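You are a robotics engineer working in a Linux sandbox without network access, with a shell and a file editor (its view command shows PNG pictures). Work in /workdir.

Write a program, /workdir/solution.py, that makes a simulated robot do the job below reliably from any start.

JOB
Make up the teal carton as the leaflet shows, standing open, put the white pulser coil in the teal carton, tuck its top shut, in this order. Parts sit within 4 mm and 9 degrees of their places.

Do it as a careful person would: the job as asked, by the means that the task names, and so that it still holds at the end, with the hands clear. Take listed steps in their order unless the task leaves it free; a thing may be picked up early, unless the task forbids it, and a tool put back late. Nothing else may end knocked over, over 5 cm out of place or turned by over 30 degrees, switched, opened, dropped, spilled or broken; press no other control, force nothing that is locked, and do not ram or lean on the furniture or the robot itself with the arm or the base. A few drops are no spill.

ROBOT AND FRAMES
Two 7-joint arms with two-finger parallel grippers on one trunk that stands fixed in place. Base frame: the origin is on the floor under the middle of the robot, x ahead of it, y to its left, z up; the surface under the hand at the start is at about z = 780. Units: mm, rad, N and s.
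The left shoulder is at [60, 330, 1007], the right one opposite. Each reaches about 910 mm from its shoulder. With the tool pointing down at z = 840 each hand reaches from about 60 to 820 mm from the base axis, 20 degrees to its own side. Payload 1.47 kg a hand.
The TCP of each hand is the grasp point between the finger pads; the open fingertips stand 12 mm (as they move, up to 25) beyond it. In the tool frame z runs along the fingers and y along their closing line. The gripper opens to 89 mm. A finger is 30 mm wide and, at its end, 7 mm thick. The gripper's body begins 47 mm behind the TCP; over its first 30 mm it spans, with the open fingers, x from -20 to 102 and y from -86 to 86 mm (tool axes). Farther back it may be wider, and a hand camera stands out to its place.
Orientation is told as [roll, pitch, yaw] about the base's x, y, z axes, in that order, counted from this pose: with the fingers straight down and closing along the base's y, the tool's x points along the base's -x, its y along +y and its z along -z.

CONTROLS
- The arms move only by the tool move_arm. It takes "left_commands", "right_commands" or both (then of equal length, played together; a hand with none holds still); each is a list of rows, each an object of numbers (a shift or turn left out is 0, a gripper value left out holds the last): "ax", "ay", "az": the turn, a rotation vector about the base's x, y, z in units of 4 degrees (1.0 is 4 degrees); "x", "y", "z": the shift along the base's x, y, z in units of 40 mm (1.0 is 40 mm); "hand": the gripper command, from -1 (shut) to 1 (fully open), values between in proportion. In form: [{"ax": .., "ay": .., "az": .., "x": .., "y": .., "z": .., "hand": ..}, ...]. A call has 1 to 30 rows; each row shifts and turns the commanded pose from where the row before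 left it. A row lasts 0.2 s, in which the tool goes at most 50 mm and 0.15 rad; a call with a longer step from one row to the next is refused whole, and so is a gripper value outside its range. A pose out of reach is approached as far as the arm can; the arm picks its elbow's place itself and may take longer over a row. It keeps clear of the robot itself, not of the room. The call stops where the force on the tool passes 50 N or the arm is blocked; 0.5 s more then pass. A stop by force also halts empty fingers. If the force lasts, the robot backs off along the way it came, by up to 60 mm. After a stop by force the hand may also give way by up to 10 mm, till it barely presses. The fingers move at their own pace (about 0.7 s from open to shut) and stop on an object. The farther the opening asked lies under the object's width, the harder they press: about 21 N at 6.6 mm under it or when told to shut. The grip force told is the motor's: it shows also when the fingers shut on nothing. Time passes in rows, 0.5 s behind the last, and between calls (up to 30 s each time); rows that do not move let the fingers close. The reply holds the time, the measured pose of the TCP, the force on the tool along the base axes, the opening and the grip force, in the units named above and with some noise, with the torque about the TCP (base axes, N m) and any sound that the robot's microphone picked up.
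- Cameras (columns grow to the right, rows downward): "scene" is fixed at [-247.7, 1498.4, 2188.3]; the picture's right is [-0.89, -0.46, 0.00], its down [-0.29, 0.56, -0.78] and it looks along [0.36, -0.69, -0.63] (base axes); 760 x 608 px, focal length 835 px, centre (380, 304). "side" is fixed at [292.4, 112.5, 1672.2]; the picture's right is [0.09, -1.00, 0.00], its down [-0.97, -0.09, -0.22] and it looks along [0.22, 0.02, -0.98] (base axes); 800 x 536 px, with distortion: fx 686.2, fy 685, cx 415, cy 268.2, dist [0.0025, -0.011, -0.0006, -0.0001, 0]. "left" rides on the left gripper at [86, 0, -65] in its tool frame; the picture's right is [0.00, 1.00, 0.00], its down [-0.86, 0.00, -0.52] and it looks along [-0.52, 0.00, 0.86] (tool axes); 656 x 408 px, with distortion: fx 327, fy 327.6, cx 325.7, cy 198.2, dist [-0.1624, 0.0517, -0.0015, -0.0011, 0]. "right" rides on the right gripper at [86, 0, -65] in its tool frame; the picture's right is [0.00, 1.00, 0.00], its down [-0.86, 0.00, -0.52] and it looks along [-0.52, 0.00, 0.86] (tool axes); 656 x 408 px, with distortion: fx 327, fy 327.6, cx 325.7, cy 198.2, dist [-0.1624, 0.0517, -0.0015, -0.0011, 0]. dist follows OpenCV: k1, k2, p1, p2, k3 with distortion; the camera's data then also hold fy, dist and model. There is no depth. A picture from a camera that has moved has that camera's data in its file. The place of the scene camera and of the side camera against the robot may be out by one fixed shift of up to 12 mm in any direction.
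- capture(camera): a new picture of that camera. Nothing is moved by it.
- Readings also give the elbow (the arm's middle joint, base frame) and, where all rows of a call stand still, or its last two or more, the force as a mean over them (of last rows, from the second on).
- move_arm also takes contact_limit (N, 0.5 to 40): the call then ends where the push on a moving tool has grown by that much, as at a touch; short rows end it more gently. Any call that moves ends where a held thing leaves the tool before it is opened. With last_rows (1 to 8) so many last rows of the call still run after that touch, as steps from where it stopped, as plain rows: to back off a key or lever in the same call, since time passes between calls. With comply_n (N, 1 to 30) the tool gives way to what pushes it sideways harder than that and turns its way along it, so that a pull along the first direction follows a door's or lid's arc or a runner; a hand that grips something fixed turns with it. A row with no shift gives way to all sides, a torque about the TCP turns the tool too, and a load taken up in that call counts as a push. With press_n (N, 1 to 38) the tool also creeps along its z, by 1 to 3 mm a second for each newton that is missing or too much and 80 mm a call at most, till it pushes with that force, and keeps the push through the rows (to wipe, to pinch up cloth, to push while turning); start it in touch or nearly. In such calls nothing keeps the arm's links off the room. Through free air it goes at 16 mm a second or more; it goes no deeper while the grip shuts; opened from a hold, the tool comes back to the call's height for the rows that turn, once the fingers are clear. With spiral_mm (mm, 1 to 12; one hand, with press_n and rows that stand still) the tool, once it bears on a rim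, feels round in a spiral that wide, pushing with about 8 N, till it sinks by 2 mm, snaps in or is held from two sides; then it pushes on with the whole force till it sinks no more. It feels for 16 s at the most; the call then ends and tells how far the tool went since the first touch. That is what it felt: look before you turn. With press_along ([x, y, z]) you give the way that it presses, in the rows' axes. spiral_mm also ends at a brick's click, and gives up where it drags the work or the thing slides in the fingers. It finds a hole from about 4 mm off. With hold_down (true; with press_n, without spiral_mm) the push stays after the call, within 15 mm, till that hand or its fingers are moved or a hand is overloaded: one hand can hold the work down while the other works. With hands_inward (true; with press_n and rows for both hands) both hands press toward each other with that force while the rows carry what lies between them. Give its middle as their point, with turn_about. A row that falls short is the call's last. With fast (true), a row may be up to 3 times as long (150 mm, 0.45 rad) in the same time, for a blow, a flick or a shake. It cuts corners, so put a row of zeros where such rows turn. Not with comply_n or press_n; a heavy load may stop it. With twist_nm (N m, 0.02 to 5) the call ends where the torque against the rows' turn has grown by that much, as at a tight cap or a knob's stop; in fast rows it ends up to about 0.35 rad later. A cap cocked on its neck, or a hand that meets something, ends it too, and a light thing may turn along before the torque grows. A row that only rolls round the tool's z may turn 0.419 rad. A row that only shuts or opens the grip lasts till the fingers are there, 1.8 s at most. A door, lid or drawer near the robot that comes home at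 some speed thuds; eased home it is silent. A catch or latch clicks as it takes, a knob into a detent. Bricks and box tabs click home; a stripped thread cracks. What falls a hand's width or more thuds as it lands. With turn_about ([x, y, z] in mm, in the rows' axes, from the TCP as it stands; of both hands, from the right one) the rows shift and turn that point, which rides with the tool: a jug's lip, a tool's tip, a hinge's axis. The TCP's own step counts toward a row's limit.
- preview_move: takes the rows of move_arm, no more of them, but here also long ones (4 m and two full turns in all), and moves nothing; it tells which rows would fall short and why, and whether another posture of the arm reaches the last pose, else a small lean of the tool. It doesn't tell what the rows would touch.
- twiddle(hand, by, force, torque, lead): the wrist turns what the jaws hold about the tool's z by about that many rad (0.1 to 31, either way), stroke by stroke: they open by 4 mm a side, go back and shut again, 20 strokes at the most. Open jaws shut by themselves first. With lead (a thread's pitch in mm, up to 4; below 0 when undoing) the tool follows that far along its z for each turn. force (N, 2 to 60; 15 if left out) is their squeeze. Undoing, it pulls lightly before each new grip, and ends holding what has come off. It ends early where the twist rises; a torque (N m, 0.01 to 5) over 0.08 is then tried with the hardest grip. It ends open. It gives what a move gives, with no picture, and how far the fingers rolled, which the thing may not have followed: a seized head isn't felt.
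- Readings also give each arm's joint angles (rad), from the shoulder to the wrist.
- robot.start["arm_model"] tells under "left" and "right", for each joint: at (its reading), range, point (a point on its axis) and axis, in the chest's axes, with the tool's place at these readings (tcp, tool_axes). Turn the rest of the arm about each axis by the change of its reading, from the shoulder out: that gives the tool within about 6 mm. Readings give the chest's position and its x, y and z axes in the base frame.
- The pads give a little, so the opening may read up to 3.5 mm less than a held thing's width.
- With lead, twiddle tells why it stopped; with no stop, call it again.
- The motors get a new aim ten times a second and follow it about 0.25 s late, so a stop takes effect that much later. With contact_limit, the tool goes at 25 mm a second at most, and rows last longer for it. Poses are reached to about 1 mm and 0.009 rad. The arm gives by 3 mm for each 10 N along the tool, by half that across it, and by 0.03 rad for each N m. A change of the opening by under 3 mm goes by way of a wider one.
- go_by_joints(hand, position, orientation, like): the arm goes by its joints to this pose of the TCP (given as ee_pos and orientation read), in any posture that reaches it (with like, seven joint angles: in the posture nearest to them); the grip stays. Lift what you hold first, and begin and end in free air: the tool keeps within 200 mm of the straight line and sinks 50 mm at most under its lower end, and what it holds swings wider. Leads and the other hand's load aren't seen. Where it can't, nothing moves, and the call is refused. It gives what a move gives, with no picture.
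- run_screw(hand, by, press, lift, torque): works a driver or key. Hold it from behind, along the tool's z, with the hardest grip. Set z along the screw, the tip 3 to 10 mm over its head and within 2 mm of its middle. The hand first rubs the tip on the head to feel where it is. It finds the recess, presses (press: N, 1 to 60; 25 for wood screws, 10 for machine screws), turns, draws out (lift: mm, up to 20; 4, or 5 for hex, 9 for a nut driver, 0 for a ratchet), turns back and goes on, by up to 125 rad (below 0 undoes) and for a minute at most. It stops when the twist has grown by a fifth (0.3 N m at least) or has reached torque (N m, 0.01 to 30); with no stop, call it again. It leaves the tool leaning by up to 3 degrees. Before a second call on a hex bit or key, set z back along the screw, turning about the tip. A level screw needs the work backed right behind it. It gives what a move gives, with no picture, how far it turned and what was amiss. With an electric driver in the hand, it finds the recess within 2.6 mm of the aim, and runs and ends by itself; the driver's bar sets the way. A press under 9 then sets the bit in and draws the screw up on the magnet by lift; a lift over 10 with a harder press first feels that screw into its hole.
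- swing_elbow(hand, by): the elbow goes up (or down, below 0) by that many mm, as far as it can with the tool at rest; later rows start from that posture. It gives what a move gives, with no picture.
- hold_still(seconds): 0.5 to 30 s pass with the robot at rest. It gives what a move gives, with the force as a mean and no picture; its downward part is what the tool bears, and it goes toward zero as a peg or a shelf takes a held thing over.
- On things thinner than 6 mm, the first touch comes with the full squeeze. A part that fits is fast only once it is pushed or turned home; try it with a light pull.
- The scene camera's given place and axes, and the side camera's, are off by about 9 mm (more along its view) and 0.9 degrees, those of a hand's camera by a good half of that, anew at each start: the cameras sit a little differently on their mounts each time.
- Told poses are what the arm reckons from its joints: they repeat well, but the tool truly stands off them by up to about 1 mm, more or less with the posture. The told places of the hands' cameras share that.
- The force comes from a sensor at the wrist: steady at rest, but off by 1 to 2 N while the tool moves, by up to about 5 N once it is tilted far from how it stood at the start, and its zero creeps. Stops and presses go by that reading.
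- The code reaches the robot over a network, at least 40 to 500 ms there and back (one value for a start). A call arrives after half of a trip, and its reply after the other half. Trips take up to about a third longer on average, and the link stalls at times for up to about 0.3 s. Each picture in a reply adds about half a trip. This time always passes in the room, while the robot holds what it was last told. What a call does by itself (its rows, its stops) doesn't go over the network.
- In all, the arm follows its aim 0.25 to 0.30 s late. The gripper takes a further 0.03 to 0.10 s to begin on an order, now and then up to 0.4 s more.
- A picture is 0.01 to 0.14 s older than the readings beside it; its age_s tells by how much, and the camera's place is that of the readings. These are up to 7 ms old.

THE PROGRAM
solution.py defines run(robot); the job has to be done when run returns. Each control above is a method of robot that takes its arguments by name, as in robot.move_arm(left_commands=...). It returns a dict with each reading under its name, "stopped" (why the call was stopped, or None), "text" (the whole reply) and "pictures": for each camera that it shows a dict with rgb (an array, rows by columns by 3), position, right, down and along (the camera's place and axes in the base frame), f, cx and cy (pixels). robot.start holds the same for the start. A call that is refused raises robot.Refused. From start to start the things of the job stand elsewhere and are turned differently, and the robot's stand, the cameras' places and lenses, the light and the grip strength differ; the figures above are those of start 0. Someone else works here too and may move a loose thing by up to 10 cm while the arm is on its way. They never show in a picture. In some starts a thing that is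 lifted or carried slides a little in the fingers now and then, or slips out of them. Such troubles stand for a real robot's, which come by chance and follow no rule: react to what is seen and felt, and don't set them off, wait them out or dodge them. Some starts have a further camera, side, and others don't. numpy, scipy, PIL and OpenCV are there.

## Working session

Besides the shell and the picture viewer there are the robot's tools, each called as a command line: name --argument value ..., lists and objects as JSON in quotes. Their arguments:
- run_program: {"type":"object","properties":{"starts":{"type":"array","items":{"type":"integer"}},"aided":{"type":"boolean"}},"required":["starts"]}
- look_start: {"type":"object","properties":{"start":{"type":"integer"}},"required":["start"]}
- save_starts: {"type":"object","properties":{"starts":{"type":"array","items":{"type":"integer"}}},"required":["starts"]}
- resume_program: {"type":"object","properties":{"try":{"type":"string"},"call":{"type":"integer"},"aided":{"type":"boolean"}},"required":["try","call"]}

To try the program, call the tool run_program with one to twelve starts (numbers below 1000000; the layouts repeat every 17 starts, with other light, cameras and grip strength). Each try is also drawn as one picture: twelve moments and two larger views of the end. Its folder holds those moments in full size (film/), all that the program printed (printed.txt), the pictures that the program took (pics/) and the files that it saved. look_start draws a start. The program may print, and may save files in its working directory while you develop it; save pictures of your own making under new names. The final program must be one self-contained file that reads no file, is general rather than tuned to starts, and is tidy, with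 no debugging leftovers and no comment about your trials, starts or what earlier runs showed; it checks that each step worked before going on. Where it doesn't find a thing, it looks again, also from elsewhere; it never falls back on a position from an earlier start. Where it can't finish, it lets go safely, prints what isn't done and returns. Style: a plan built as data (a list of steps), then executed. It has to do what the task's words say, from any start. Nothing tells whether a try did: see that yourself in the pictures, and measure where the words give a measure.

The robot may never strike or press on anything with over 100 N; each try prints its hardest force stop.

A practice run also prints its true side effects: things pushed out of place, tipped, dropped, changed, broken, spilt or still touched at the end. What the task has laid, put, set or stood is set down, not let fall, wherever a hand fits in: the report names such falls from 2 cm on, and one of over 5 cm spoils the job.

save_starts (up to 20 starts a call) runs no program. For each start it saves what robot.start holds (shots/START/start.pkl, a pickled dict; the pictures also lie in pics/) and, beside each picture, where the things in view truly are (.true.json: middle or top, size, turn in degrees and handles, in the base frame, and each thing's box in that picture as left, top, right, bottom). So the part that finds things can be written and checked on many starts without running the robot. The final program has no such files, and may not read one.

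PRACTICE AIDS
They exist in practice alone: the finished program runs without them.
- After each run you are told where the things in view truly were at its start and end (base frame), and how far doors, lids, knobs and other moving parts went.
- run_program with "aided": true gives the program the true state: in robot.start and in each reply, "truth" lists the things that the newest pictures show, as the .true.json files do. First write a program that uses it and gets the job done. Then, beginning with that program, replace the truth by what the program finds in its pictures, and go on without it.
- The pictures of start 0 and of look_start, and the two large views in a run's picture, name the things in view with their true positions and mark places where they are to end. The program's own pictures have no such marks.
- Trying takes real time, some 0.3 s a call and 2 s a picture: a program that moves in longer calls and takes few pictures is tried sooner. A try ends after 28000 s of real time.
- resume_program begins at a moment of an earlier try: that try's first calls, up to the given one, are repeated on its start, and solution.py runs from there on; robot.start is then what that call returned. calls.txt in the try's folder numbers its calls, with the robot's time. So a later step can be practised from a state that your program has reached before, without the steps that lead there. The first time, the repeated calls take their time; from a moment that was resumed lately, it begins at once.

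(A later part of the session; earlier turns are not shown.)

```bash
cd /workdir && cat src/c_see.py
```

```text
# ---------------------------------------------------------------- pictures

class View:
    """A hand camera's picture, freed of distortion and colour cast, with the camera's place."""

    def __init__(self, picture, mount):
        self.mount = mount             # shared by all views of one camera
        axes = np.column_stack([picture[name] for name in ("right", "down", "along")])
        self.told = pose(Rotation.from_matrix(axes).as_matrix(), picture["position"])
        lens = np.array([[picture["f"], 0, picture["cx"]],
                         [0, picture.get("fy", picture["f"]), picture["cy"]], [0, 0, 1]])
        raw = np.asarray(picture["rgb"], np.float32)
        pale = raw[(raw.min(2) > np.maximum(0.6 * raw.max(2), 60)) & (raw.max(2) < 250)]
        if len(pale) > 1000:
            raw = raw / np.median(pale / pale.mean(1, keepdims=True), 0)
        border = 40
        self.lens = lens + np.outer((border, border, 0), Z)
        self.size = (raw.shape[1] + 2 * border, raw.shape[0] + 2 * border)
        maps = cv2.initUndistortRectifyMap(lens, np.array(picture.get("dist", [0.0] * 5), float),
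                                           None, self.lens, self.size, cv2.CV_32FC1)
        self.rgb = cv2.remap(raw, *maps, cv2.INTER_LINEAR, borderMode=cv2.BORDER_REPLICATE)
        self.valid = cv2.remap(np.ones(raw.shape[:2], np.float32), *maps, cv2.INTER_NEAREST)
        self.blue = cv2.GaussianBlur(self.rgb[..., 2] - self.rgb[..., 0], (0, 0), 0.8)
        self.tint = self.blue / (cv2.GaussianBlur(self.rgb.max(2), (0, 0), 0.8) + 25)
        self.ink = np.clip((self.tint - 0.1) / 0.2, 0, 1) * self.valid

    @property
    def camera(self):
        return self.told @ nudge(self.mount)

    def project(self, points):
        rays = apply(inv(self.camera), points) @ self.lens.T
        return rays[..., :2] / np.maximum(rays[..., 2:], 1)

    def on_level(self, pixel, height):
        """The point at that height which a pixel shows."""
        ray = self.camera[:3, :3] @ np.linalg.solve(self.lens, np.r_[pixel, 1])
        return self.camera[:3, 3] + ray * (height - self.camera[2, 3]) / min(ray[2], -1e-3)

    def flatten(self, image, F, reach, scale):
        """The image as seen square on the plane z = 0 of the frame F, scale pixels to the mm."""
        steps = np.arange(-round(reach * scale), round(reach * scale) + 1) / scale
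        x, y = np.meshgrid(steps, steps)
        return sample(image, self.project(apply(F, np.dstack([x, y, 0 * x]))))


def disc(radius):
    return cv2.getStructuringElement(cv2.MORPH_ELLIPSE, (2 * radius + 1, 2 * radius + 1))


def sample(image, pixels):
    grid = np.float32(pixels).reshape(len(pixels), -1, 2)
    return cv2.remap(image, grid, None, cv2.INTER_LINEAR).reshape(pixels.shape[:-1] + image.shape[2:])


def finger_miss(views, T, gap):
    """How much longer than they are the fingers look, with the TCP at T in the last view."""
    misses = []
    for side in (-1, 1):
        tip = inv(views[-1].told) @ T @ pose(frame(X, Y), (15, side * (gap / 2 + 4), finger_length(gap) - BEVEL))
        shade = sum(view.flatten(np.log(view.rgb.mean(2) + 15), view.told @ tip, 5, 6)[:, 21:40].mean(1)
                    for view in views)
        misses.append(np.argmax(shade[6:] - shade[:-6]) / 6 - 4.5)
    return np.mean(misses)


# ---------------------------------------------------------------- the carton in pictures

@dataclass(frozen=True)
class Carton:
    """Where the carton is and how it is folded; an end is the angles of lid, tuck and dust flaps."""
    K: np.ndarray
    corner: float = 90
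    top: tuple = (0, 0, 0)
    bottom: tuple = (0, 0, 0)

    def changed(self, by):
        """The carton shifted (3 values), turned (3), sheared (1), with top and bottom folded (2 each)."""
        return Carton(self.K @ nudge(by), self.corner + by[6],
                      tuple(self.top + np.r_[by[7:9], 0]), tuple(self.bottom + np.r_[by[9:11], 0]))

    def panels(self):
        """Corners of all panels, anticlockwise from outside, and the ink on each."""
        corners, inks = [], []

        def add(F, outline, ink):
            corners.append(apply(F, [(x, y, CARD) for x, y in outline]))
            inks.append(ink)

        def strip(start, end, root, tip):
            return [(root[0], start), (root[1], start), (tip[1], end), (tip[0], end)]

        slant = rot(Y, self.corner) @ Z
        front = pose(frame(X, -Z), HALF * slant)
        side = pose(frame(np.cross(slant, Y), slant), HALF * Z)
        half_turn, upside_down, full = pose(rot(Y, 180)), pose(rot(Z, 180)), (-HALF, HALF)
        back, label = half_turn @ front, half_turn @ side
        add(front, strip(-HALF, HALF, full, full), TEAL)
        add(back, strip(-HALF, HALF, full, full), TEAL)
        add(side, strip(-21.4, 21.4, full, full), TEAL)
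        for quarter, (end, width) in enumerate(2 * ((21.4, HALF), (HALF, 21.4))):
            add(label @ pose(rot(Z, 90 * quarter)), strip(16.8, end, (-16.8, 16.8), (-width, width)), TEAL)
        add(label, strip(-16.8, 16.8, (-16.8, 16.8), (-16.8, 16.8)), PLAIN)
        for wall, turn, (lid, tuck, flap) in ((back, BASE, self.top), (front, upside_down, self.bottom)):
            F = wall @ turn @ pose(rot(X, -lid), (0, 22.5, 0))
            root, tip, ink = (8.9, 15.7, TEAL) if wall is back else (HALF, HALF, NAVY)
            add(F, strip(0, LID, (-HALF, root), (-HALF, tip)), ink)
            add(F, strip(0, LID, (root, HALF), (tip, HALF)), PLAIN)
            add(F @ pose(rot(X, -tuck), (0, LID, 0)), strip(0, TUCK, (-20.8, 20.8), (-19, 19)), ink)
            for root in (side, label):
                F = root @ turn @ pose(rot(X, -flap), (0, 21.6, 0))
                add(F, strip(0, FLAP, (-21, 21), (-18, 18)), PLAIN)
        return apply(self.K, corners), np.array(inks)

    def resting(self):
        """The ways that it can come to rest on a side or on its bottom, as its poses over a floor at z = 0."""
        hull = ConvexHull(replace(self, K=BASE).panels()[0].reshape(-1, 3), qhull_options="QJ").equations
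        slant = rot(Y, self.corner) @ Z
        for way in (slant, -slant, Z, -Z, -Y):
            for _ in range(4):
                plane = hull[np.argmax(hull[:, :3] @ way / -hull[:, 3])]
                way = plane[:3]
            yield pose(down(0) @ frame(way, X + 0.1 * Y).T, -plane[3] * Z)

    @property
    def upright(self):
        return self.K[2, 1] > 0.9

    @property
    def quarter(self):
        """By how many quarter turns a lying carton is rolled from lying on its label."""
        side = self.K[2, :3] @ rot(Y, self.corner - 90) @ Z
        return int(np.argmax([side, self.K[2, 0], -side, -self.K[2, 0]]))


def paint(shape, pixels, depth, values):
    """An image of panels, the nearer over the farther, each with its value on its outside."""
    along = np.roll(pixels, -1, 1) - pixels
    outside = (pixels[..., 0] * along[..., 1] - pixels[..., 1] * along[..., 0]).sum(1) < 0
    image, pixels = np.zeros(shape, np.float32), np.int32(pixels.clip(-4e3, 4e3) * 16)
    for i in np.argsort(-depth):
        cv2.fillConvexPoly(image, pixels[i], float(values[i] * outside[i]), shift=4)
    return image


class Outline:
    """Points along the border of the print, as far as one view shows it."""

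    def __init__(self, view, carton):
        self.view = view
        corners, inks = carton.panels()
        pixels = view.project(corners)
        depth = np.linalg.norm(corners.mean(1) - view.camera[:3, 3], axis=1)
        owner = paint(view.size[::-1], pixels, depth, (inks != PLAIN) * np.arange(1, len(inks) + 1))
        along = np.roll(pixels, -1, 1) - pixels
        lengths = np.linalg.norm(np.roll(corners, -1, 1) - corners, axis=2)
        spots = np.array([(i, j, t) for i in range(len(corners)) for j in range(4)
                          for t in np.arange(3.5, lengths[i, j] - 3, 2) / lengths[i, j]])
        self.panel, self.edge, self.part = spots[:, 0].astype(int), spots[:, 1].astype(int), spots[:, 2:]
        way = along[self.panel, self.edge]
        self.normal = way[:, ::-1] * (-1, 1) / (np.linalg.norm(way, axis=1, keepdims=True) + 1e-9)
        probes = self.across(self.pixels(corners), np.array([-1.2, 2.0, 4.0]))
        owners = sample(owner, probes.round())
        keep = (owners[:, 0] == self.panel + 1) & (owners[:, 1:].max(1) == 0)
        keep &= sample(view.valid, probes).min(1) > 0.99
        for name in ("panel", "edge", "part", "normal"):
            setattr(self, name, getattr(self, name)[keep])

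    def points(self, corners):
        start, end = corners[self.panel, self.edge], corners[self.panel, (self.edge + 1) % 4]
        return start + (end - start) * self.part

    def pixels(self, corners):
        return self.view.project(self.points(corners))

    def across(self, pixels, steps):
        return pixels[..., None, :] + self.normal[:, None] * steps[:, None]

    def contrast(self, pixels, width):
        """How much more ink lies just inside these places than just outside, from -1 to 1."""
        inside, outside = (sample(self.view.ink, pixels + self.normal * way) for way in (-width, width))
        return (inside - outside).mean(-1)

    def seek(self, corners, reach):
        """Where the print ends, searched that many pixels across the border; and whether it does."""
        pixels = self.pixels(corners)
        steps = np.arange(-reach - 2, reach + 2.1, 0.5)
        probes = self.across(pixels, steps)
        blue, tint = sample(self.view.blue, probes), sample(self.view.tint, probes)
        red = sample(self.view.rgb[..., 0], probes)
        fall = blue[:, :-4] - blue[:, 4:]
        fall += np.minimum(0.5 * abs(red[:, :-4] - red[:, 4:]), 2 * np.maximum(fall, 0))
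        rows = np.arange(len(pixels))
        best = 2 + np.argmax(fall[:, 2:-2] * (1 - 0.5 * (steps[4:-4] / reach) ** 2), 1)
        before, peak, after = (fall[rows, best + k] for k in (-2, 0, 2))
        offset = steps[best + 2] + 0.5 * (after - before) / np.maximum(2 * peak - before - after, 1e-3)
        found = (peak >= np.maximum(before, after)) & (peak > 4)
        found &= tint[rows, best - 2] - tint[rows, np.minimum(best + 6, len(steps) - 1)] > 0.08
        return pixels + self.normal * (offset * found)[:, None], found


def fit(views, carton, doubt, calibrate=None, reach=16):
    """Bring the carton's model onto the pictures. doubt tells how far each value of
    Carton.changed may be off; calibrate is a camera's mount that is to be solved as well.
    Returns the carton and the share of its border that the pictures confirm."""
    doubt = np.r_[doubt, np.zeros(11 - len(doubt)), MOUNT_DOUBT if calibrate is not None else []]
    free = np.flatnonzero(doubt)
    values = np.r_[np.zeros(11), calibrate if calibrate is not None else []]

    def model(trial):
        if calibrate is not None:
            calibrate[:] = trial[11:]
        return carton.changed(trial)

    def misses(trial):
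        corners = model(trial).panels()[0]
        return np.concatenate([((o.pixels(corners) - aim) * o.normal).sum(1)
                               for o, (aim, _) in zip(outlines, targets)])

    for reach in np.geomspace(reach, 2, 10).round():
        outlines = [o for o in (Outline(view, model(values)) for view in views) if len(o.panel)]
        if not outlines:
            return carton, 0.0
        corners = model(values).panels()[0]
        targets = [o.seek(corners, reach) for o in outlines]
        found = np.concatenate([ok for _, ok in targets])
        miss = misses(values)
        slopes = np.column_stack([(misses(values + 0.1 * np.eye(len(values))[i]) - miss) / 0.1 for i in free])
        step = np.zeros(len(free))
        for _ in range(5):
            weight = found / (1 + ((miss + slopes @ step) / (reach / 3)) ** 2) / 4
            prior = doubt[free] ** -2.0
            step = -np.linalg.solve(slopes.T * weight @ slopes + np.diag(prior),
                                    slopes.T * weight @ miss + prior * values[free])
        values[free] += step
    return model(values), float(np.mean(found & (abs(miss + slopes @ step) < 1.5)))


def search(view, cartons, reach, step):
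    """Slide each of these cartons over the table; returns the score and the carton that match best."""
    steps = np.arange(-reach, reach + 1e-6, step)
    moves = np.array([(x, y, 0) for x in steps for y in steps])
    best = (0.0, cartons[0])
    for carton in cartons:
        outline = Outline(view, carton)
        if len(outline.panel) < 20:
            continue
        points = outline.points(carton.panels()[0])
        width = step * view.lens[0, 0] / np.linalg.norm(points.mean(0) - view.camera[:3, 3])
        scores = outline.contrast(view.project(points + moves[:, None]), max(width, 2))
        if scores.max() > best[0]:
            best = (scores.max(), replace(carton, K=shift(carton.K, moves[scores.argmax()])))
    return best


def refit(views, carton):
    """Fit a lying carton that may have slid, turned or sheared a good deal."""
    shut, fits = carton.bottom[0] > 80, []
    for shear in (0,) if shut else (0, -20, -40, -65, 20):
        sheared = carton.changed(np.r_[0, 0, 0, 0, -shear * (carton.quarter % 2 == 0), 0, shear, np.zeros(4)])
        guesses = [replace(sheared, K=about(carton.K[:3, 3], Z, turn) @ sheared.K) for turn in (-16, -8, 0, 8, 16)]
        fits.append(fit(views, search(views[0], guesses, 30, 3)[1], (5, 5, 3, 2, 10, 5, 12 * (not shut), 6, 0, 6)))
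    return max(fits, key=lambda found: found[1])


class Imprint:
    """The teal and the navy ink that a view shows round a place, on a coarse grid."""
    REACH, SCALE, SLACK = 90, 0.5, 16

    def __init__(self, view, place):
        self.eye = view.camera[:3, 3]
        self.F = pose(frame(place - self.eye, view.camera[:3, 0]), place)
        red, green, blue = cv2.GaussianBlur(view.rgb, (0, 0), 1.5).transpose(2, 0, 1)
        navy = np.clip(2.5 * (blue - green) / (abs(blue - red) + 5) - 0.8, 0, 1)
        ink = np.maximum(view.ink, np.clip((view.tint - 0.04) / 0.06, 0, 1) * np.clip((125 - blue) / 25, 0, 1))
        ink = cv2.morphologyEx(ink * view.valid, cv2.MORPH_CLOSE, disc(3))
        self.seen, ink, navy = (view.flatten(image, self.F, self.REACH, self.SCALE) for image in (view.valid, ink, navy))
        labels = cv2.connectedComponents(np.uint8(ink > 0.2))[1]
        self.ink = ink * np.isin(labels, labels[30:-30, 30:-30]) * (labels > 0)
        self.navy = self.ink * navy

    def draw(self, corners, inks):
        rays = (corners - self.eye) @ self.F[:3, :3]
        cells = rays[..., :2] / rays[..., 2:] * np.linalg.norm(self.F[:3, 3] - self.eye) + self.REACH
        return paint(self.seen.shape, cells * self.SCALE, (rays.mean(1) ** 2).sum(1), inks) * (self.seen > 0.5)

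    def offset(self, corners, inks):
        """How far the print seen lies off that of these panels, across the line of sight."""
        padded = np.pad(np.float32(self.ink), self.SLACK)
        overlap = cv2.matchTemplate(padded, np.float32(self.draw(corners, inks) > 0), cv2.TM_CCORR)
        return (np.array(cv2.minMaxLoc(overlap)[3]) - self.SLACK) / self.SCALE

    def likeness(self, corners, inks):
        """How well the print on these panels covers what is seen, from 0 to 1."""
        drawn = self.draw(corners, inks)
        both = (self.ink - self.navy / 2)[drawn == TEAL].sum() + (self.ink + self.navy)[drawn == NAVY].sum() / 2
        return both / (self.ink.sum() + np.count_nonzero(drawn) - both + 1)


def locate(views, carton, place):
    """Find how the carton has come to rest near a place; returns it, and its likeness to the pictures."""
    imprints, guesses, shut = [Imprint(view, place) for view in views], [], carton.bottom[0] > 80
    triangulate = np.linalg.pinv(np.concatenate([imprint.F[:3, :2].T for imprint in imprints]))
    for corner in (90,) if shut else (25, 62, 90, 118):
        shape = replace(carton, K=BASE, corner=corner)
        corners, inks = shape.panels()
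        for posed, yaw in product(shape.resting(), range(0, 360, 15)):
            K = pose(rot(Z, yaw), [*place[:2], TABLE]) @ posed
            by = triangulate @ np.concatenate([imprint.offset(apply(K, corners), inks) for imprint in imprints])
            K = shift(K, np.r_[by[:2], np.clip(by[2], 0, REST)])
            guesses.append((sum(imprint.likeness(apply(K, corners), inks) for imprint in imprints), replace(shape, K=K)))
    fits = [fit(views, guess, (6, 6, 6, 8, 10, 8, 10 * (not shut), 8, 8, 8, 8), reach=10)[0]
            for _, guess in sorted(guesses, key=lambda guess: -guess[0])[:10]]
    scores = [np.mean([imprint.likeness(*found.panels()) for imprint in imprints]) for found in fits]
    return fits[np.argmax(scores)], max(scores)


def folds(view, carton, end, lids=range(-87, 31, 3), tucks=range(0, 131, 13)):
    """The carton with the lid and tuck of one end at the angles that the picture shows."""
    def evidence(trial):
        outline = Outline(view, trial)
        if not len(outline.panel):
            return 0
        return (outline.contrast(outline.pixels(trial.panels()[0]), 2.5) - 0.35) * len(outline.panel)

    dust = getattr(carton, end)[2]
    best = max((replace(carton, **{end: (lid, tuck, dust)}) for lid, tuck in product(lids, tucks)), key=evidence)
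    doubt = np.zeros(11)
    doubt[FOLDS[end]] = 4, 12
    return fit([view], best, doubt, reach=5)[0]


def cut_edges(view, E):
    """The angles of a half-shut lid and of its tuck, from the way that their bright cut edges run."""
    def ridge(F, along, taper, slack):
        along, aside = np.meshgrid(along, np.arange(-slack, slack + 0.01, 0.1))
        lines = [np.dstack([aside + x, -taper * along ** 2, along]) for x in (-0.8, 0, 0.8)]
        red = sample(view.rgb[..., 0], view.project(apply(F, lines)))
        return (2 * red[1] - red[0] - red[2]).mean(1).max()

    def hinge(angle):
        return E @ pose(rot(Y, angle), (-HALF, HALF, 0.5))

    def crease(angle):
        return hinge(lid) @ pose(rot(Y, angle), (0, -1.2, LID))

    lid = max(np.arange(48, 80, 0.25), key=lambda angle: ridge(hinge(angle), np.arange(28, 41, 0.5), 0, 0))
    return lid, max(np.arange(60, 131, 0.5),
                    key=lambda angle: ridge(crease(angle), np.arange(1.5, 7.5, 0.4), 1 / 128, 1.2))


def patches(view, height):
    """Middles of the strongly coloured patches that are about as large as the carton."""
    vivid = cv2.morphologyEx(np.uint8((view.tint > 0.3) * view.valid), cv2.MORPH_CLOSE, disc(3))
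    _, _, stats, middles = cv2.connectedComponentsWithStats(vivid)
    for area, middle in zip(stats[1:, cv2.CC_STAT_AREA], middles[1:]):
        point = view.on_level(middle, height)
        scale = np.linalg.norm(point - view.camera[:3, 3]) / view.lens[0, 0]
        if 300 < area * scale ** 2 < 20000 and np.linalg.norm(point[:2]) < 900:
            yield point


def lying(place, yaw, corner, floor=TABLE + REST):
    """The carton lying on its front if it is flat, else on its label, opened by that angle."""
    tip = 90 if corner < 15 else 90 - corner
    height = floor + CARD + HALF * np.sin(np.radians(corner))
    return Carton(pose(rot(Z, yaw) @ rot(Y, tip), [*place[:2], height]), corner)


# ---------------------------------------------------------------- the coil in pictures

def spot_coil(view, F, reach, count=1):
    """The best matches of the coil's two copper pins and the stud between them in the plane z = 0
    of the frame F, as pairs of a score and a frame whose x runs through the pins."""
    scale = 1 if reach > 60 else 3
    rgb = cv2.GaussianBlur(view.flatten(view.rgb * view.valid[..., None], F, reach, scale), (0, 0), 0.9 * scale)
    light = rgb.max(2) + 25
    copper = np.maximum(rgb @ np.float32([1, -0.7, -0.3]) / light, -0.03)

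    def around(image, offset):
        return [cv2.warpAffine(image, np.c_[np.eye(2), way * scale * offset[:2]], image.shape[::-1],
                               borderMode=cv2.BORDER_REPLICATE) for way in (1, -1)]

    best, angle = np.full(copper.shape, -1.0), np.zeros(copper.shape)
    for yaw in np.arange(0, 180, 15 if scale == 1 else 3):
        along, aside, _ = rot(Z, yaw).T
        pins = around(copper, PIN * along)
        plain = np.max(around(copper, 7 * aside) + [copper], 0)
        white = np.minimum(*around(light, 7 * aside))
        score = 0.7 * np.minimum(*pins) + 0.15 * sum(pins) - plain
        score *= 1 + 3 * np.clip(1 - light / white, 0, 0.35)
        angle[score > best] = yaw
        best = np.maximum(best, score)
    matches = []
    for _ in range(count):
        row, column = np.unravel_index(best.argmax(), best.shape)
        place = np.r_[(np.array([column, row]) - len(best) // 2) / scale, 0]
        matches.append((best[row, column], F @ pose(rot(Z, angle[row, column]), place)))
        cv2.circle(best, (int(column), int(row)), 30 * scale, -1, -1)
    return matches


# ---------------------------------------------------------------- the table in pictures

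class TableMap:
    """How far each place on the table is from its edges and from the tall things on it."""
    F, REACH, SCALE = pose(p=(550, 0, TABLE)), 450, 0.5

    def __init__(self, views, blank):
        cells = np.mgrid[:2 * round(self.REACH * self.SCALE) + 1, :2 * round(self.REACH * self.SCALE) + 1]
        places = (np.dstack(cells[::-1]) - self.cell(blank)) / self.SCALE
        away = np.linalg.norm(places, axis=2)
        free, tall, slopes = np.zeros(away.shape, bool), np.zeros(away.shape, bool), np.zeros(places.shape)
        for view in views:
            seen = view.flatten(view.valid, self.F, self.REACH, self.SCALE) > 0.99
            rgb = view.flatten(cv2.GaussianBlur(view.rgb, (0, 0), 1), self.F, self.REACH, self.SCALE)
            light = rgb.mean(2) + 15
            hue = (rgb - rgb.mean(2, keepdims=True)) / light[..., None]
            steep = cv2.morphologyEx(np.log(light), cv2.MORPH_GRADIENT, disc(1))
            plain = seen & (steep < 0.09) & (light > 75) & (np.ptp(hue, axis=2) < 0.2)
            plain = cv2.morphologyEx(np.uint8(plain), cv2.MORPH_OPEN, disc(6))
            labels = cv2.connectedComponents(plain)[1]
            votes = np.bincount(labels.ravel(), (plain * light ** 2 * (away < 160)).ravel())
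            free |= (labels == votes.argmax()) & (plain > 0)
            redness = (hue[..., 0] - hue[..., 1]) * (seen & (light > 35) & (away > 95))
            leaflet, box = (cv2.morphologyEx(np.uint8(mask), cv2.MORPH_OPEN, disc(9))
                            for mask in (redness < -0.1, redness > 0.2))
            tall |= ((leaflet > 0) & ~free) | (cv2.dilate(box, disc(12)) > 0)
            slope = np.dstack(np.gradient(np.log(rgb[..., 2] + 15))[::-1]) * seen[..., None]
            slopes += slope / np.maximum(np.linalg.norm(slope, axis=2, keepdims=True), 0.06)
        top = cv2.morphologyEx(np.uint8(free | (away < 40)), cv2.MORPH_CLOSE, disc(25))
        _, yaw, behind_front = max((self.edge(places, slopes, yaw) for yaw in range(-60, 61)), key=lambda e: e[0])
        behind_left = self.edge(places, slopes * (places @ rot(Z, yaw)[:2, 0] < 130)[..., None], yaw - 90)[2]
        self.to_edge = cv2.distanceTransform(top * behind_front * behind_left, cv2.DIST_L2, 5) / self.SCALE
        self.to_tall = cv2.distanceTransform(np.uint8(~tall), cv2.DIST_L2, 5) / self.SCALE

    @staticmethod
    def edge(places, slopes, yaw):
        """The clearest line across that heading where floor gives way to table, short of the blank:
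        its strength, the heading, and the cells behind it."""
        way = rot(Z, yaw)[:2, 0]
        ahead = places @ way
        strength, lines = np.histogram(ahead, np.arange(-330, -40, 2), weights=slopes @ way)
        strength = np.convolve(strength, (1, 2, 1), "same")
        return strength.max(), yaw, ahead > lines[strength.argmax()]

    def cell(self, points):
        return (apply(inv(self.F), points)[..., :2] + self.REACH) * self.SCALE

    def at(self, distances, points):
        return sample(distances, self.cell(np.reshape(points, (-1, 3))))
```

```bash
cd /workdir && sed -n 1,340p src/d_job.py
```

```text
# ---------------------------------------------------------------- the job

def holder_grip(pitch, tip):
    """The left TCP in the carton frame: fingers on front and back, the hand pitched toward the top."""
    return tips(BASE, rot(X, -pitch) @ frame(-Z, Y), tip, SIDE)[0]


def across(lean=0, away=0):
    """The right hand in an end frame, closing across the lid's hinge; it leans toward the
    tuck's side and away from the left hand."""
    return rot(X, -away) @ frame(rot(Y, lean) @ -Z, Y)


def facing(point, distance, yaw, lean=0, aside=0):
    """A hand that points at a place from that far, leaning toward its camera's side and across."""
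    R = rot(Z, yaw) @ rot(Y, lean) @ rot(X, aside) @ down(0)
    return pose(R, point - R @ (25, 0, distance))


ALONG = frame(-Z, -X)                  # the right hand closing along the lid's hinge
CARRY, STEADY = holder_grip(15, (0, -3.5, -4)), holder_grip(25, (0, -3.5, 9))
UPRIGHT = pose(frame(Y, -X))           # the carton on its spot, the top lid's hinge away from the robot
INVERTED = pose(rot(X, -90))
CLEAR = pose(rot(X, -3), (0, 4, 0.6))  # keeps the right hand off the left one's camera
REACHING = pose(rot(X, -8), (0, 1, 0.6))   # the same, with the fingertips over both dust flaps
ENTRY = 102                            # a tuck bent this far goes in between the wall and the dust flaps
STATION = 170                          # the carton is made up this high over the table
SHOULDER = {"left": np.array([60, 330]), "right": np.array([60, -330])}
LOOKOUTS = ((0, (530, -20)), (30, (520, 170)), (-20, (560, -140)), (-70, (520, -20)))
CARTON, COIL = Load(SIDE, "find the carton"), Load(COIL_WIDE, "find the coil")
SIDELONG = (-0.34, -0.29, -0.17, 2.5, 1.03, 1.47, -2.24)   # the left arm with its hand level
PARKING = {"left": (pose(down(0), (380, 380, 1110)), (0.3, 0.15, 0.05, 2.0, 0.0, 1.0, 0.4)),
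           "right": (pose(down(0), (400, -300, 1100)), (0.7, 0.2, 0.0, 1.6, 0.0, 1.3, 0.5))}


class Job:
    def __init__(self, robot):
        self.link = Link(robot)
        self.left, self.right = Arm(self.link, "left"), Arm(self.link, "right")
        self.views = [View(robot.start["pictures"][arm.side], arm.mount)
                      for arm in (self.right, self.left) if arm.side in robot.start["pictures"]]
        self.carton = None             # as last seen
        self.rest = self.table = self.coil = self.spot = self.station = None
        self.grip = CARRY              # the left TCP in the carton frame
        self.E = None                  # the end being worked on
        self.coil_grip = None          # the right TCP where it took the coil, and its lean
        self.packed = False            # whether the coil is in the carton

    def park(self, arm):
        arm.rise(TABLE + 220)
        arm.swing(*PARKING[arm.side])

    def look_around(self, *likely):
        """Pictures of the table from one place after another, those of the likely places first."""
        self.park(self.right)
        self.park(self.left)
        for yaw, place in chain(((0, place[:2]) for place in likely), LOOKOUTS):
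            yield self.right.look(facing(np.r_[place, TABLE], 215, yaw, -22, 15 * (place[1] > 100)))

    def set_down(self, arm, T):
        """Put a hand's load on the table with the TCP at T, and take the hand away."""
        arm.lower(T)
        arm.release(arm.load.width + 18)
        arm.back_off(85, step=15)

    # ------------------------------------------------------------ finding things

    def find_blank(self):
        for view in chain(() if self.carton else self.views, self.look_around()):
            matches = [search(view, [lying(place, yaw, 6) for yaw in range(0, 360, 10)], 24, 4)
                       for place in patches(view, TABLE + REST)]
            score, blank = max(matches, key=lambda match: match[0], default=(0, None))
            if score > 0.45:
                self.carton, share = fit([view], blank, (1, 5, 5, 6, 0, 0, 0, 3))
                if share > 0.6:
                    self.park(self.left)
                    return
        raise Setback("the flat carton is not in sight")

    def calibrate(self, arm, poses):
        """Solve the place of a hand's camera, and that of the blank, from several views of it."""
        views = [arm.look(T) for T in poses]
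        blank, share = fit(views, self.carton, (0.5, 12, 12, 4, 1, 1, 1, 3), arm.mount, reach=40)
        if share < 0.6:
            arm.mount[:] = 0
            self.park(arm)
            raise Setback("the flat carton is not where it was", "find the blank")
        arm.mount[:3] -= finger_miss(views, arm.pose, arm.gap) * arm.pose[:3, 2] @ views[-1].told[:3, :3]
        self.carton = fit(views, blank, (2, 2, 2, 1, 1, 1, 1, 3), reach=4)[0]

    def survey(self):
        place, arm = self.carton.K[:3, 3], self.right
        toward = heading(place[:2] - SHOULDER["right"])
        self.park(arm)
        way = rot(Z, toward) @ rot(Y, -30) @ -Z
        poses = [pose(frame(way, rot(Z, toward + yaw) @ X), place - 150 * way) for yaw in (-95, -10, 75)]
        self.calibrate(arm, poses)
        self.rest = level(self.carton.K)
        views = self.views[:1] + list(islice(self.look_around(), 2))
        self.table = TableMap(views, place)
        self.find_coil(views)
        self.choose_spot()
        self.park(arm)

    def find_coil(self, views=(), likely=(), skip=()):
        """Pick out likely places in wide views, and look at each from close by."""
        arm, seen = self.right, list(skip)
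        rest = apply(self.rest, [(x, 0, PIN_TOP) for x in (-25, 0, 25)])
        for view in chain(views, self.look_around(*likely)):
            for score, F in spot_coil(view, pose(p=(550, 0, TABLE + PIN_TOP)), 330, 12):
                place = F[:3, 3]
                if score < 0.06 or self.table.at(self.table.to_edge, place)[0] < 15:
                    continue
                if all(np.linalg.norm(place - other) > 25 for other in chain(seen, rest)):
                    seen.append(place)
                    toward = heading(place[:2] - SHOULDER["right"])
                    score, F = spot_coil(arm.look(facing(place, 135, toward, -18)), pose(p=place), 30)[0]
                    if score > 0.14:
                        self.coil = F
                        return
        raise Setback("the coil is not in sight")

    def recover_coil(self):
        """Look for a lost coil in the carton, then under the hand, then all over the table."""
        under = self.right.aim[:3, 3]
        self.right.rise(TABLE + 150)
        if self.sight_contents():
            return "steady the carton"
        self.find_coil(likely=[under], skip=[self.carton.K[:3, 3]])
        return "pick up the coil"

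    def find_carton(self):
        """Find a carton that was dropped or moved, and see how it has come to rest."""
        arm, table, seen = self.right, self.table, []
        last = self.left.aim[:3, 3] if self.carton.K[2, 3] > TABLE + 60 else self.carton.K[:3, 3]
        for view in self.look_around(last):
            for place in sorted(patches(view, TABLE + HALF), key=lambda place: np.linalg.norm(place - last)):
                clear = min(table.at(distances, place)[0] for distances in (table.to_edge, table.to_tall))
                if clear < 3 or any(np.linalg.norm(place - other) < 35 for other in seen):
                    continue
                seen.append(place)
                toward, views = heading(place[:2] - SHOULDER["right"]), []
                for turn, lean in ((-130, 32), (0, 10), (120, 32)):
                    arm.turn_to(facing(place, 180, toward + turn, lean), strict=False)
                    views.append(arm.look())
                carton, likeness = locate(views, self.carton, place)
                if likeness > 0.4:
                    return self.take_up(carton)
        raise Setback("the carton is not in sight")

    def take_up(self, carton):
        """Bring the hands to a carton that was found again; tells how to go on with it."""
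        self.carton = carton
        if carton.upright:
            return "restand the carton"
        if self.packed:
            raise Setback("the carton has fallen over with the coil in it")
        self.park(self.right)
        self.left.turn_to((pose(down(heading(carton.K[:3, 1])), carton.K[:3, 3] + 150 * Z), 76))
        return "lift the carton"

    def choose_spot(self):
        """The place for the carton that leaves both hands the most room, near the rest, and the
        station: a place in the air near it where the right hand reaches well."""
        def lack(have, need):
            return np.maximum(need - have, 0)

        places = np.array([(x, y, TABLE) for x in range(455, 720, 6) for y in range(-250, 250, 6)])
        rest = apply(self.rest, [(x, y, 0) for x in (-40, 0, 45) for y in (-22, 22)])
        reach = {side: np.linalg.norm(places[:, :2] - SHOULDER[side], axis=1) for side in SHOULDER}
        table, options = self.table, []
        for yaw in (-8, -2, 5, 14, 23):
            R = rot(Z, yaw)
            near = (np.r_[rest, [self.coil[:3, 3]]] - places[:, None]) @ R
            apart = np.linalg.norm(near[..., :2], axis=2)
            lane = np.hypot(lack(55, abs(near[..., 0])), lack(70, abs(near[..., 1] - 90)))
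            to_edge = table.at(table.to_edge, places)
            hemmed = 5 * lack(to_edge, 40) + 0.35 * lack(to_edge, 90) + 5 * lack(750, reach["left"])
            for behind, need in ((-100, 66), (-80, 75), (0, 112), (100, 80), (200, 45), (300, 15)):
                hemmed += 2 * lack(table.at(table.to_tall, places + R @ Y * behind), need)
            cost = hemmed + 5 * lack(645, reach["right"])
            cost += 3 * lack(apart[:, :-1].min(1), 75) + 3 * lack(lane[:, :-1].min(1), 8)
            cost += 2 * lack(apart[:, -1], 95) + 2 * lack(lane[:, -1], 22)
            cost += 1.5 * lack(self.coil_grips(places, R @ X)[1].max(0), 18)
            cost += 0.03 * np.linalg.norm(places - self.rest[:3, 3], axis=1) + 0.1 * abs(yaw - 12)
            spot = places[cost.argmin()]
            aloft = hemmed + 20 * lack(585, reach["right"]) + 0.1 * np.linalg.norm(places - spot, axis=1)
            options.append((cost.min(), pose(R, spot), pose(R, places[aloft.argmin()] + STATION * Z)))
        _, self.spot, self.station = min(options, key=lambda option: option[0])

    # ------------------------------------------------------------ opening the blank

    def sight_blank(self):
        place, yaw = self.carton.K[:3, 3], heading(self.carton.K[:3, 1])
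        self.park(self.left)
        self.calibrate(self.left, [facing(place, 115, turn, lean)
                                   for turn, lean in ((yaw - 170, -18), (yaw - 85, -18), (yaw, 12), (yaw, -15))])
        self.rest = level(self.carton.K)

    def open_blank(self):
        """Squeeze the blank by its folded edges and bend it past square, so that it stays open."""
        arm, R, blank = self.left, down(90), self.carton
        diagonal = blank.K[:3, :3] @ rot(Y, blank.corner / 2) @ Z
        slope = np.degrees(np.arctan(diagonal[2] / (diagonal @ level(blank.K)[:3, 0])))
        edge, thick = SIDE * np.cos(np.radians(blank.corner / 2)), SIDE * np.sin(np.radians(blank.corner))
        deep = 13 if blank.corner < 12 else np.clip(thick - 5, 4, 11)   # a blank that has slid is reached over the rest's rib
        D = level(blank.K) @ pose(rot(Y, -slope), (REST + thick / 2) * Z)   # x runs from one folded edge to the other
        if np.linalg.norm((blank.K - self.rest)[:2, 3]) > 45 or blank.K[2, 3] < D[2, 3] - 7:
            raise Setback("the flat carton has slid off its rest")

        def near_finger(out, z, lean):
            return tips(D, rot(Y, -lean) @ R, (-edge - out, 0, z), OPEN, -1)

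        def both(x, z, lean, gap):
            leaning = rot(Y, -lean) @ R
            return tips(self.rest, leaning, np.array([x, 0, z]) + 10.5 * leaning[:, 2], gap)

        arm.hover(near_finger(7, 70, 15), near_finger(5, 19, 15))
        for last in (False, True):
            seen, share = fit([arm.look()], blank, (1, 4, 4, 3, 1, 1, 3, 3))
            if share < 0.4 or np.linalg.norm((seen.K - blank.K)[:3, 3]) > 4:
                raise Setback("the flat carton has moved", "find the blank" if blank.corner < 12 else "find the carton")
            if not last:
                arm.move(near_finger(3.5, -deep, 15), step=5, contact_limit=3)
        arm.move(near_finger(-4.5, -deep, 15), near_finger(-4.5, -deep, 6.5), near_finger(-4.5, -min(deep, 11), 0.5),
                 step=5, turn=0.03, contact_limit=6)
        arm.grip(37)
        arm.attempt(shift(arm.aim, (39 - thick / 2) * D[:3, 2] + 8 * D[:3, 0]), both(24, 58, 2, 37), step=45)
        arm.attempt(both(22, 57, 12, 37), both(18.8, 54.6, 22, 37), step=10)
        self.link.wait(1)
        arm.move(both(19, 50, 22, 48), both(17, 46, 20, 58), both(14, 44, 12, 68), both(14, 44, 0, 76),
                 step=10, turn=0.05)
        self.link.wait(1)
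        self.carton = lying(apply(self.rest, (14, 0, 0)), heading(self.rest[:3, 0]), 90)
        arm.hover(shift(arm.aim, 45 * Z))

    def lift_carton(self):
        """Take the lying carton by its upright walls and bring it to the station, bottom up."""
        arm, believed = self.left, self.carton
        place, yaw = believed.K[:3, 3], heading(believed.K[:3, 1])
        views = [arm.look((facing(place, 95, yaw, 10, aside), 76)) for aside in (-28, 0)]
        self.carton, share = refit(views, believed)
        if share < 0.45:
            raise Setback("the carton does not lie where it was", "find the carton")
        if self.carton.corner < 50:
            raise Setback("the carton has folded flat again", "open the blank")
        quarter = self.carton.quarter
        grip = shift(CARRY, quarter % 2 * 10 * Y)
        place, toward_top = self.carton.K[:3, 3], self.carton.K[:3, 1]
        slope = np.clip(np.degrees(np.arcsin(toward_top[2])), -15, 30)
        T = pose(rot(Z, heading(toward_top) - 90) @ rot(X, slope), place) @ grip
        arm.move(shift(T, 25 * Z), T, step=15)
        self.take_hold(pose(rot(Y, 90 * quarter)) @ grip if quarter else CARRY)
        arm.move(shift(T, 40 * Z), step=10)
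        arm.turn_to(pose(self.station[:3, :3], place + 70 * Z) @ grip)
        arm.hover(self.station @ INVERTED @ CARRY)

    # ------------------------------------------------------------ the carton in the left hand

    def take_hold(self, grip):
        self.left.seize(CARTON, 38)
        self.grip = grip

    @property
    def held(self):
        """Where the carton should be, going by the left hand."""
        return self.left.pose @ inv(self.grip)

    def inspect(self, end, doubt=(1.5, 3, 3, 3, 1, 1, 4)):
        """Look at the held carton from both hands; returns the right one's view, and how far the
        carton is off its place."""
        arm, K = self.right, self.held
        views = [self.left.look(), arm.look(tips(K @ ENDS[end], across(away=20), (0, 15, 80), arm.opening))]
        self.carton, share = fit(views, replace(self.carton, K=K), doubt)
        self.E = self.carton.K @ ENDS[end]
        if share < 0.4:
            raise Setback("the carton is not seen in the left hand")
        off = inv(K) @ self.carton.K
        return views[1], off[:3, 3], np.degrees(rotvec(off[:3, :3]))

    def reseat(self, grip, pinch):
        """Take the carton by its sides, and let the left hand grip it anew: that squares it.
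        If the left hand is to come from another side, it makes room for the turn."""
        left, right, end = self.left, self.right, ENDS["bottom"]
        K, T, turning = self.held, left.pose, self.grip[:3, 2] @ grip[:3, 2] < 0.7
        off = inv(K) @ self.carton.K
        tilt = np.degrees(rotvec(off[:3, :3])[0])
        E = K @ pose(rot(X, tilt * (abs(tilt) > 3)), off[:3, 3] * (0, 1, 1)) @ end
        right.turn_to(tips(E, ALONG, (0, 0, 75), 60))
        right.move(tips(E, ALONG, (0, 0, 30), 60), tips(E, ALONG, (0, 0, -8.5), SIDE)[0], step=15)
        right.grip(pinch)
        left.release(66 if turning else 54)
        try:
            goal = tips(T @ inv(grip) @ end, ALONG, (0, 0, -8.5), SIDE)[0]
            if turning:
                left.back_off(55, step=15)
                right.turn_to(goal, strict=False)
                left.move(T, step=10)
            right.attempt(goal, step=3, turn=0.05)
            self.take_hold(grip)
        finally:
            right.grip(58)
            right.back_off(85, step=20)

    def square(self):
        if self.grip[:3, 2] @ CARRY[:3, 2] < 0.7:
            self.carton = replace(self.carton, K=self.held)
            self.reseat(CARRY, 42)
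        self.right.hover(tips(self.held @ ENDS["bottom"], across(away=20), (0, 60, 120), 60))
        self.inspect("bottom", (1.5, 5, 5, 6, 1, 1, 10))
        self.reseat(CARRY, 43)
        self.carton = replace(self.carton, corner=90)
        _, off, turn = self.inspect("bottom")
        if abs(self.carton.corner - 90) > 2.5 or abs(off).max() > 4 or abs(turn).max() > 4:
            raise Setback("the carton is not square in the hand")

    def roll(self, way, K):
        left, right = self.left, self.right
        right.hover(shift(right.aim, (0, -120, 40)))
        left.hover(left.aim @ pose(rot(Z, 90 * way)), self.station @ K @ STEADY)

    def turn_over(self):
        self.reseat(STEADY, 41)
        self.roll(1, UPRIGHT)
        _, off, turn = self.inspect("top")
        if abs(off).max() > 5 or abs(turn).max() > 5:
            self.roll(-1, INVERTED)
            self.inspect("bottom", (1.5, 5, 5, 6, 1, 1, 2))
            raise Setback("the carton has slid in the fingers")

    # ------------------------------------------------------------ the carton on its spot

    @property
    def standing(self):
        return shift(self.spot, (HALF + 1) * Z) @ UPRIGHT

    def stand(self):
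        left, right = self.left, self.right
```

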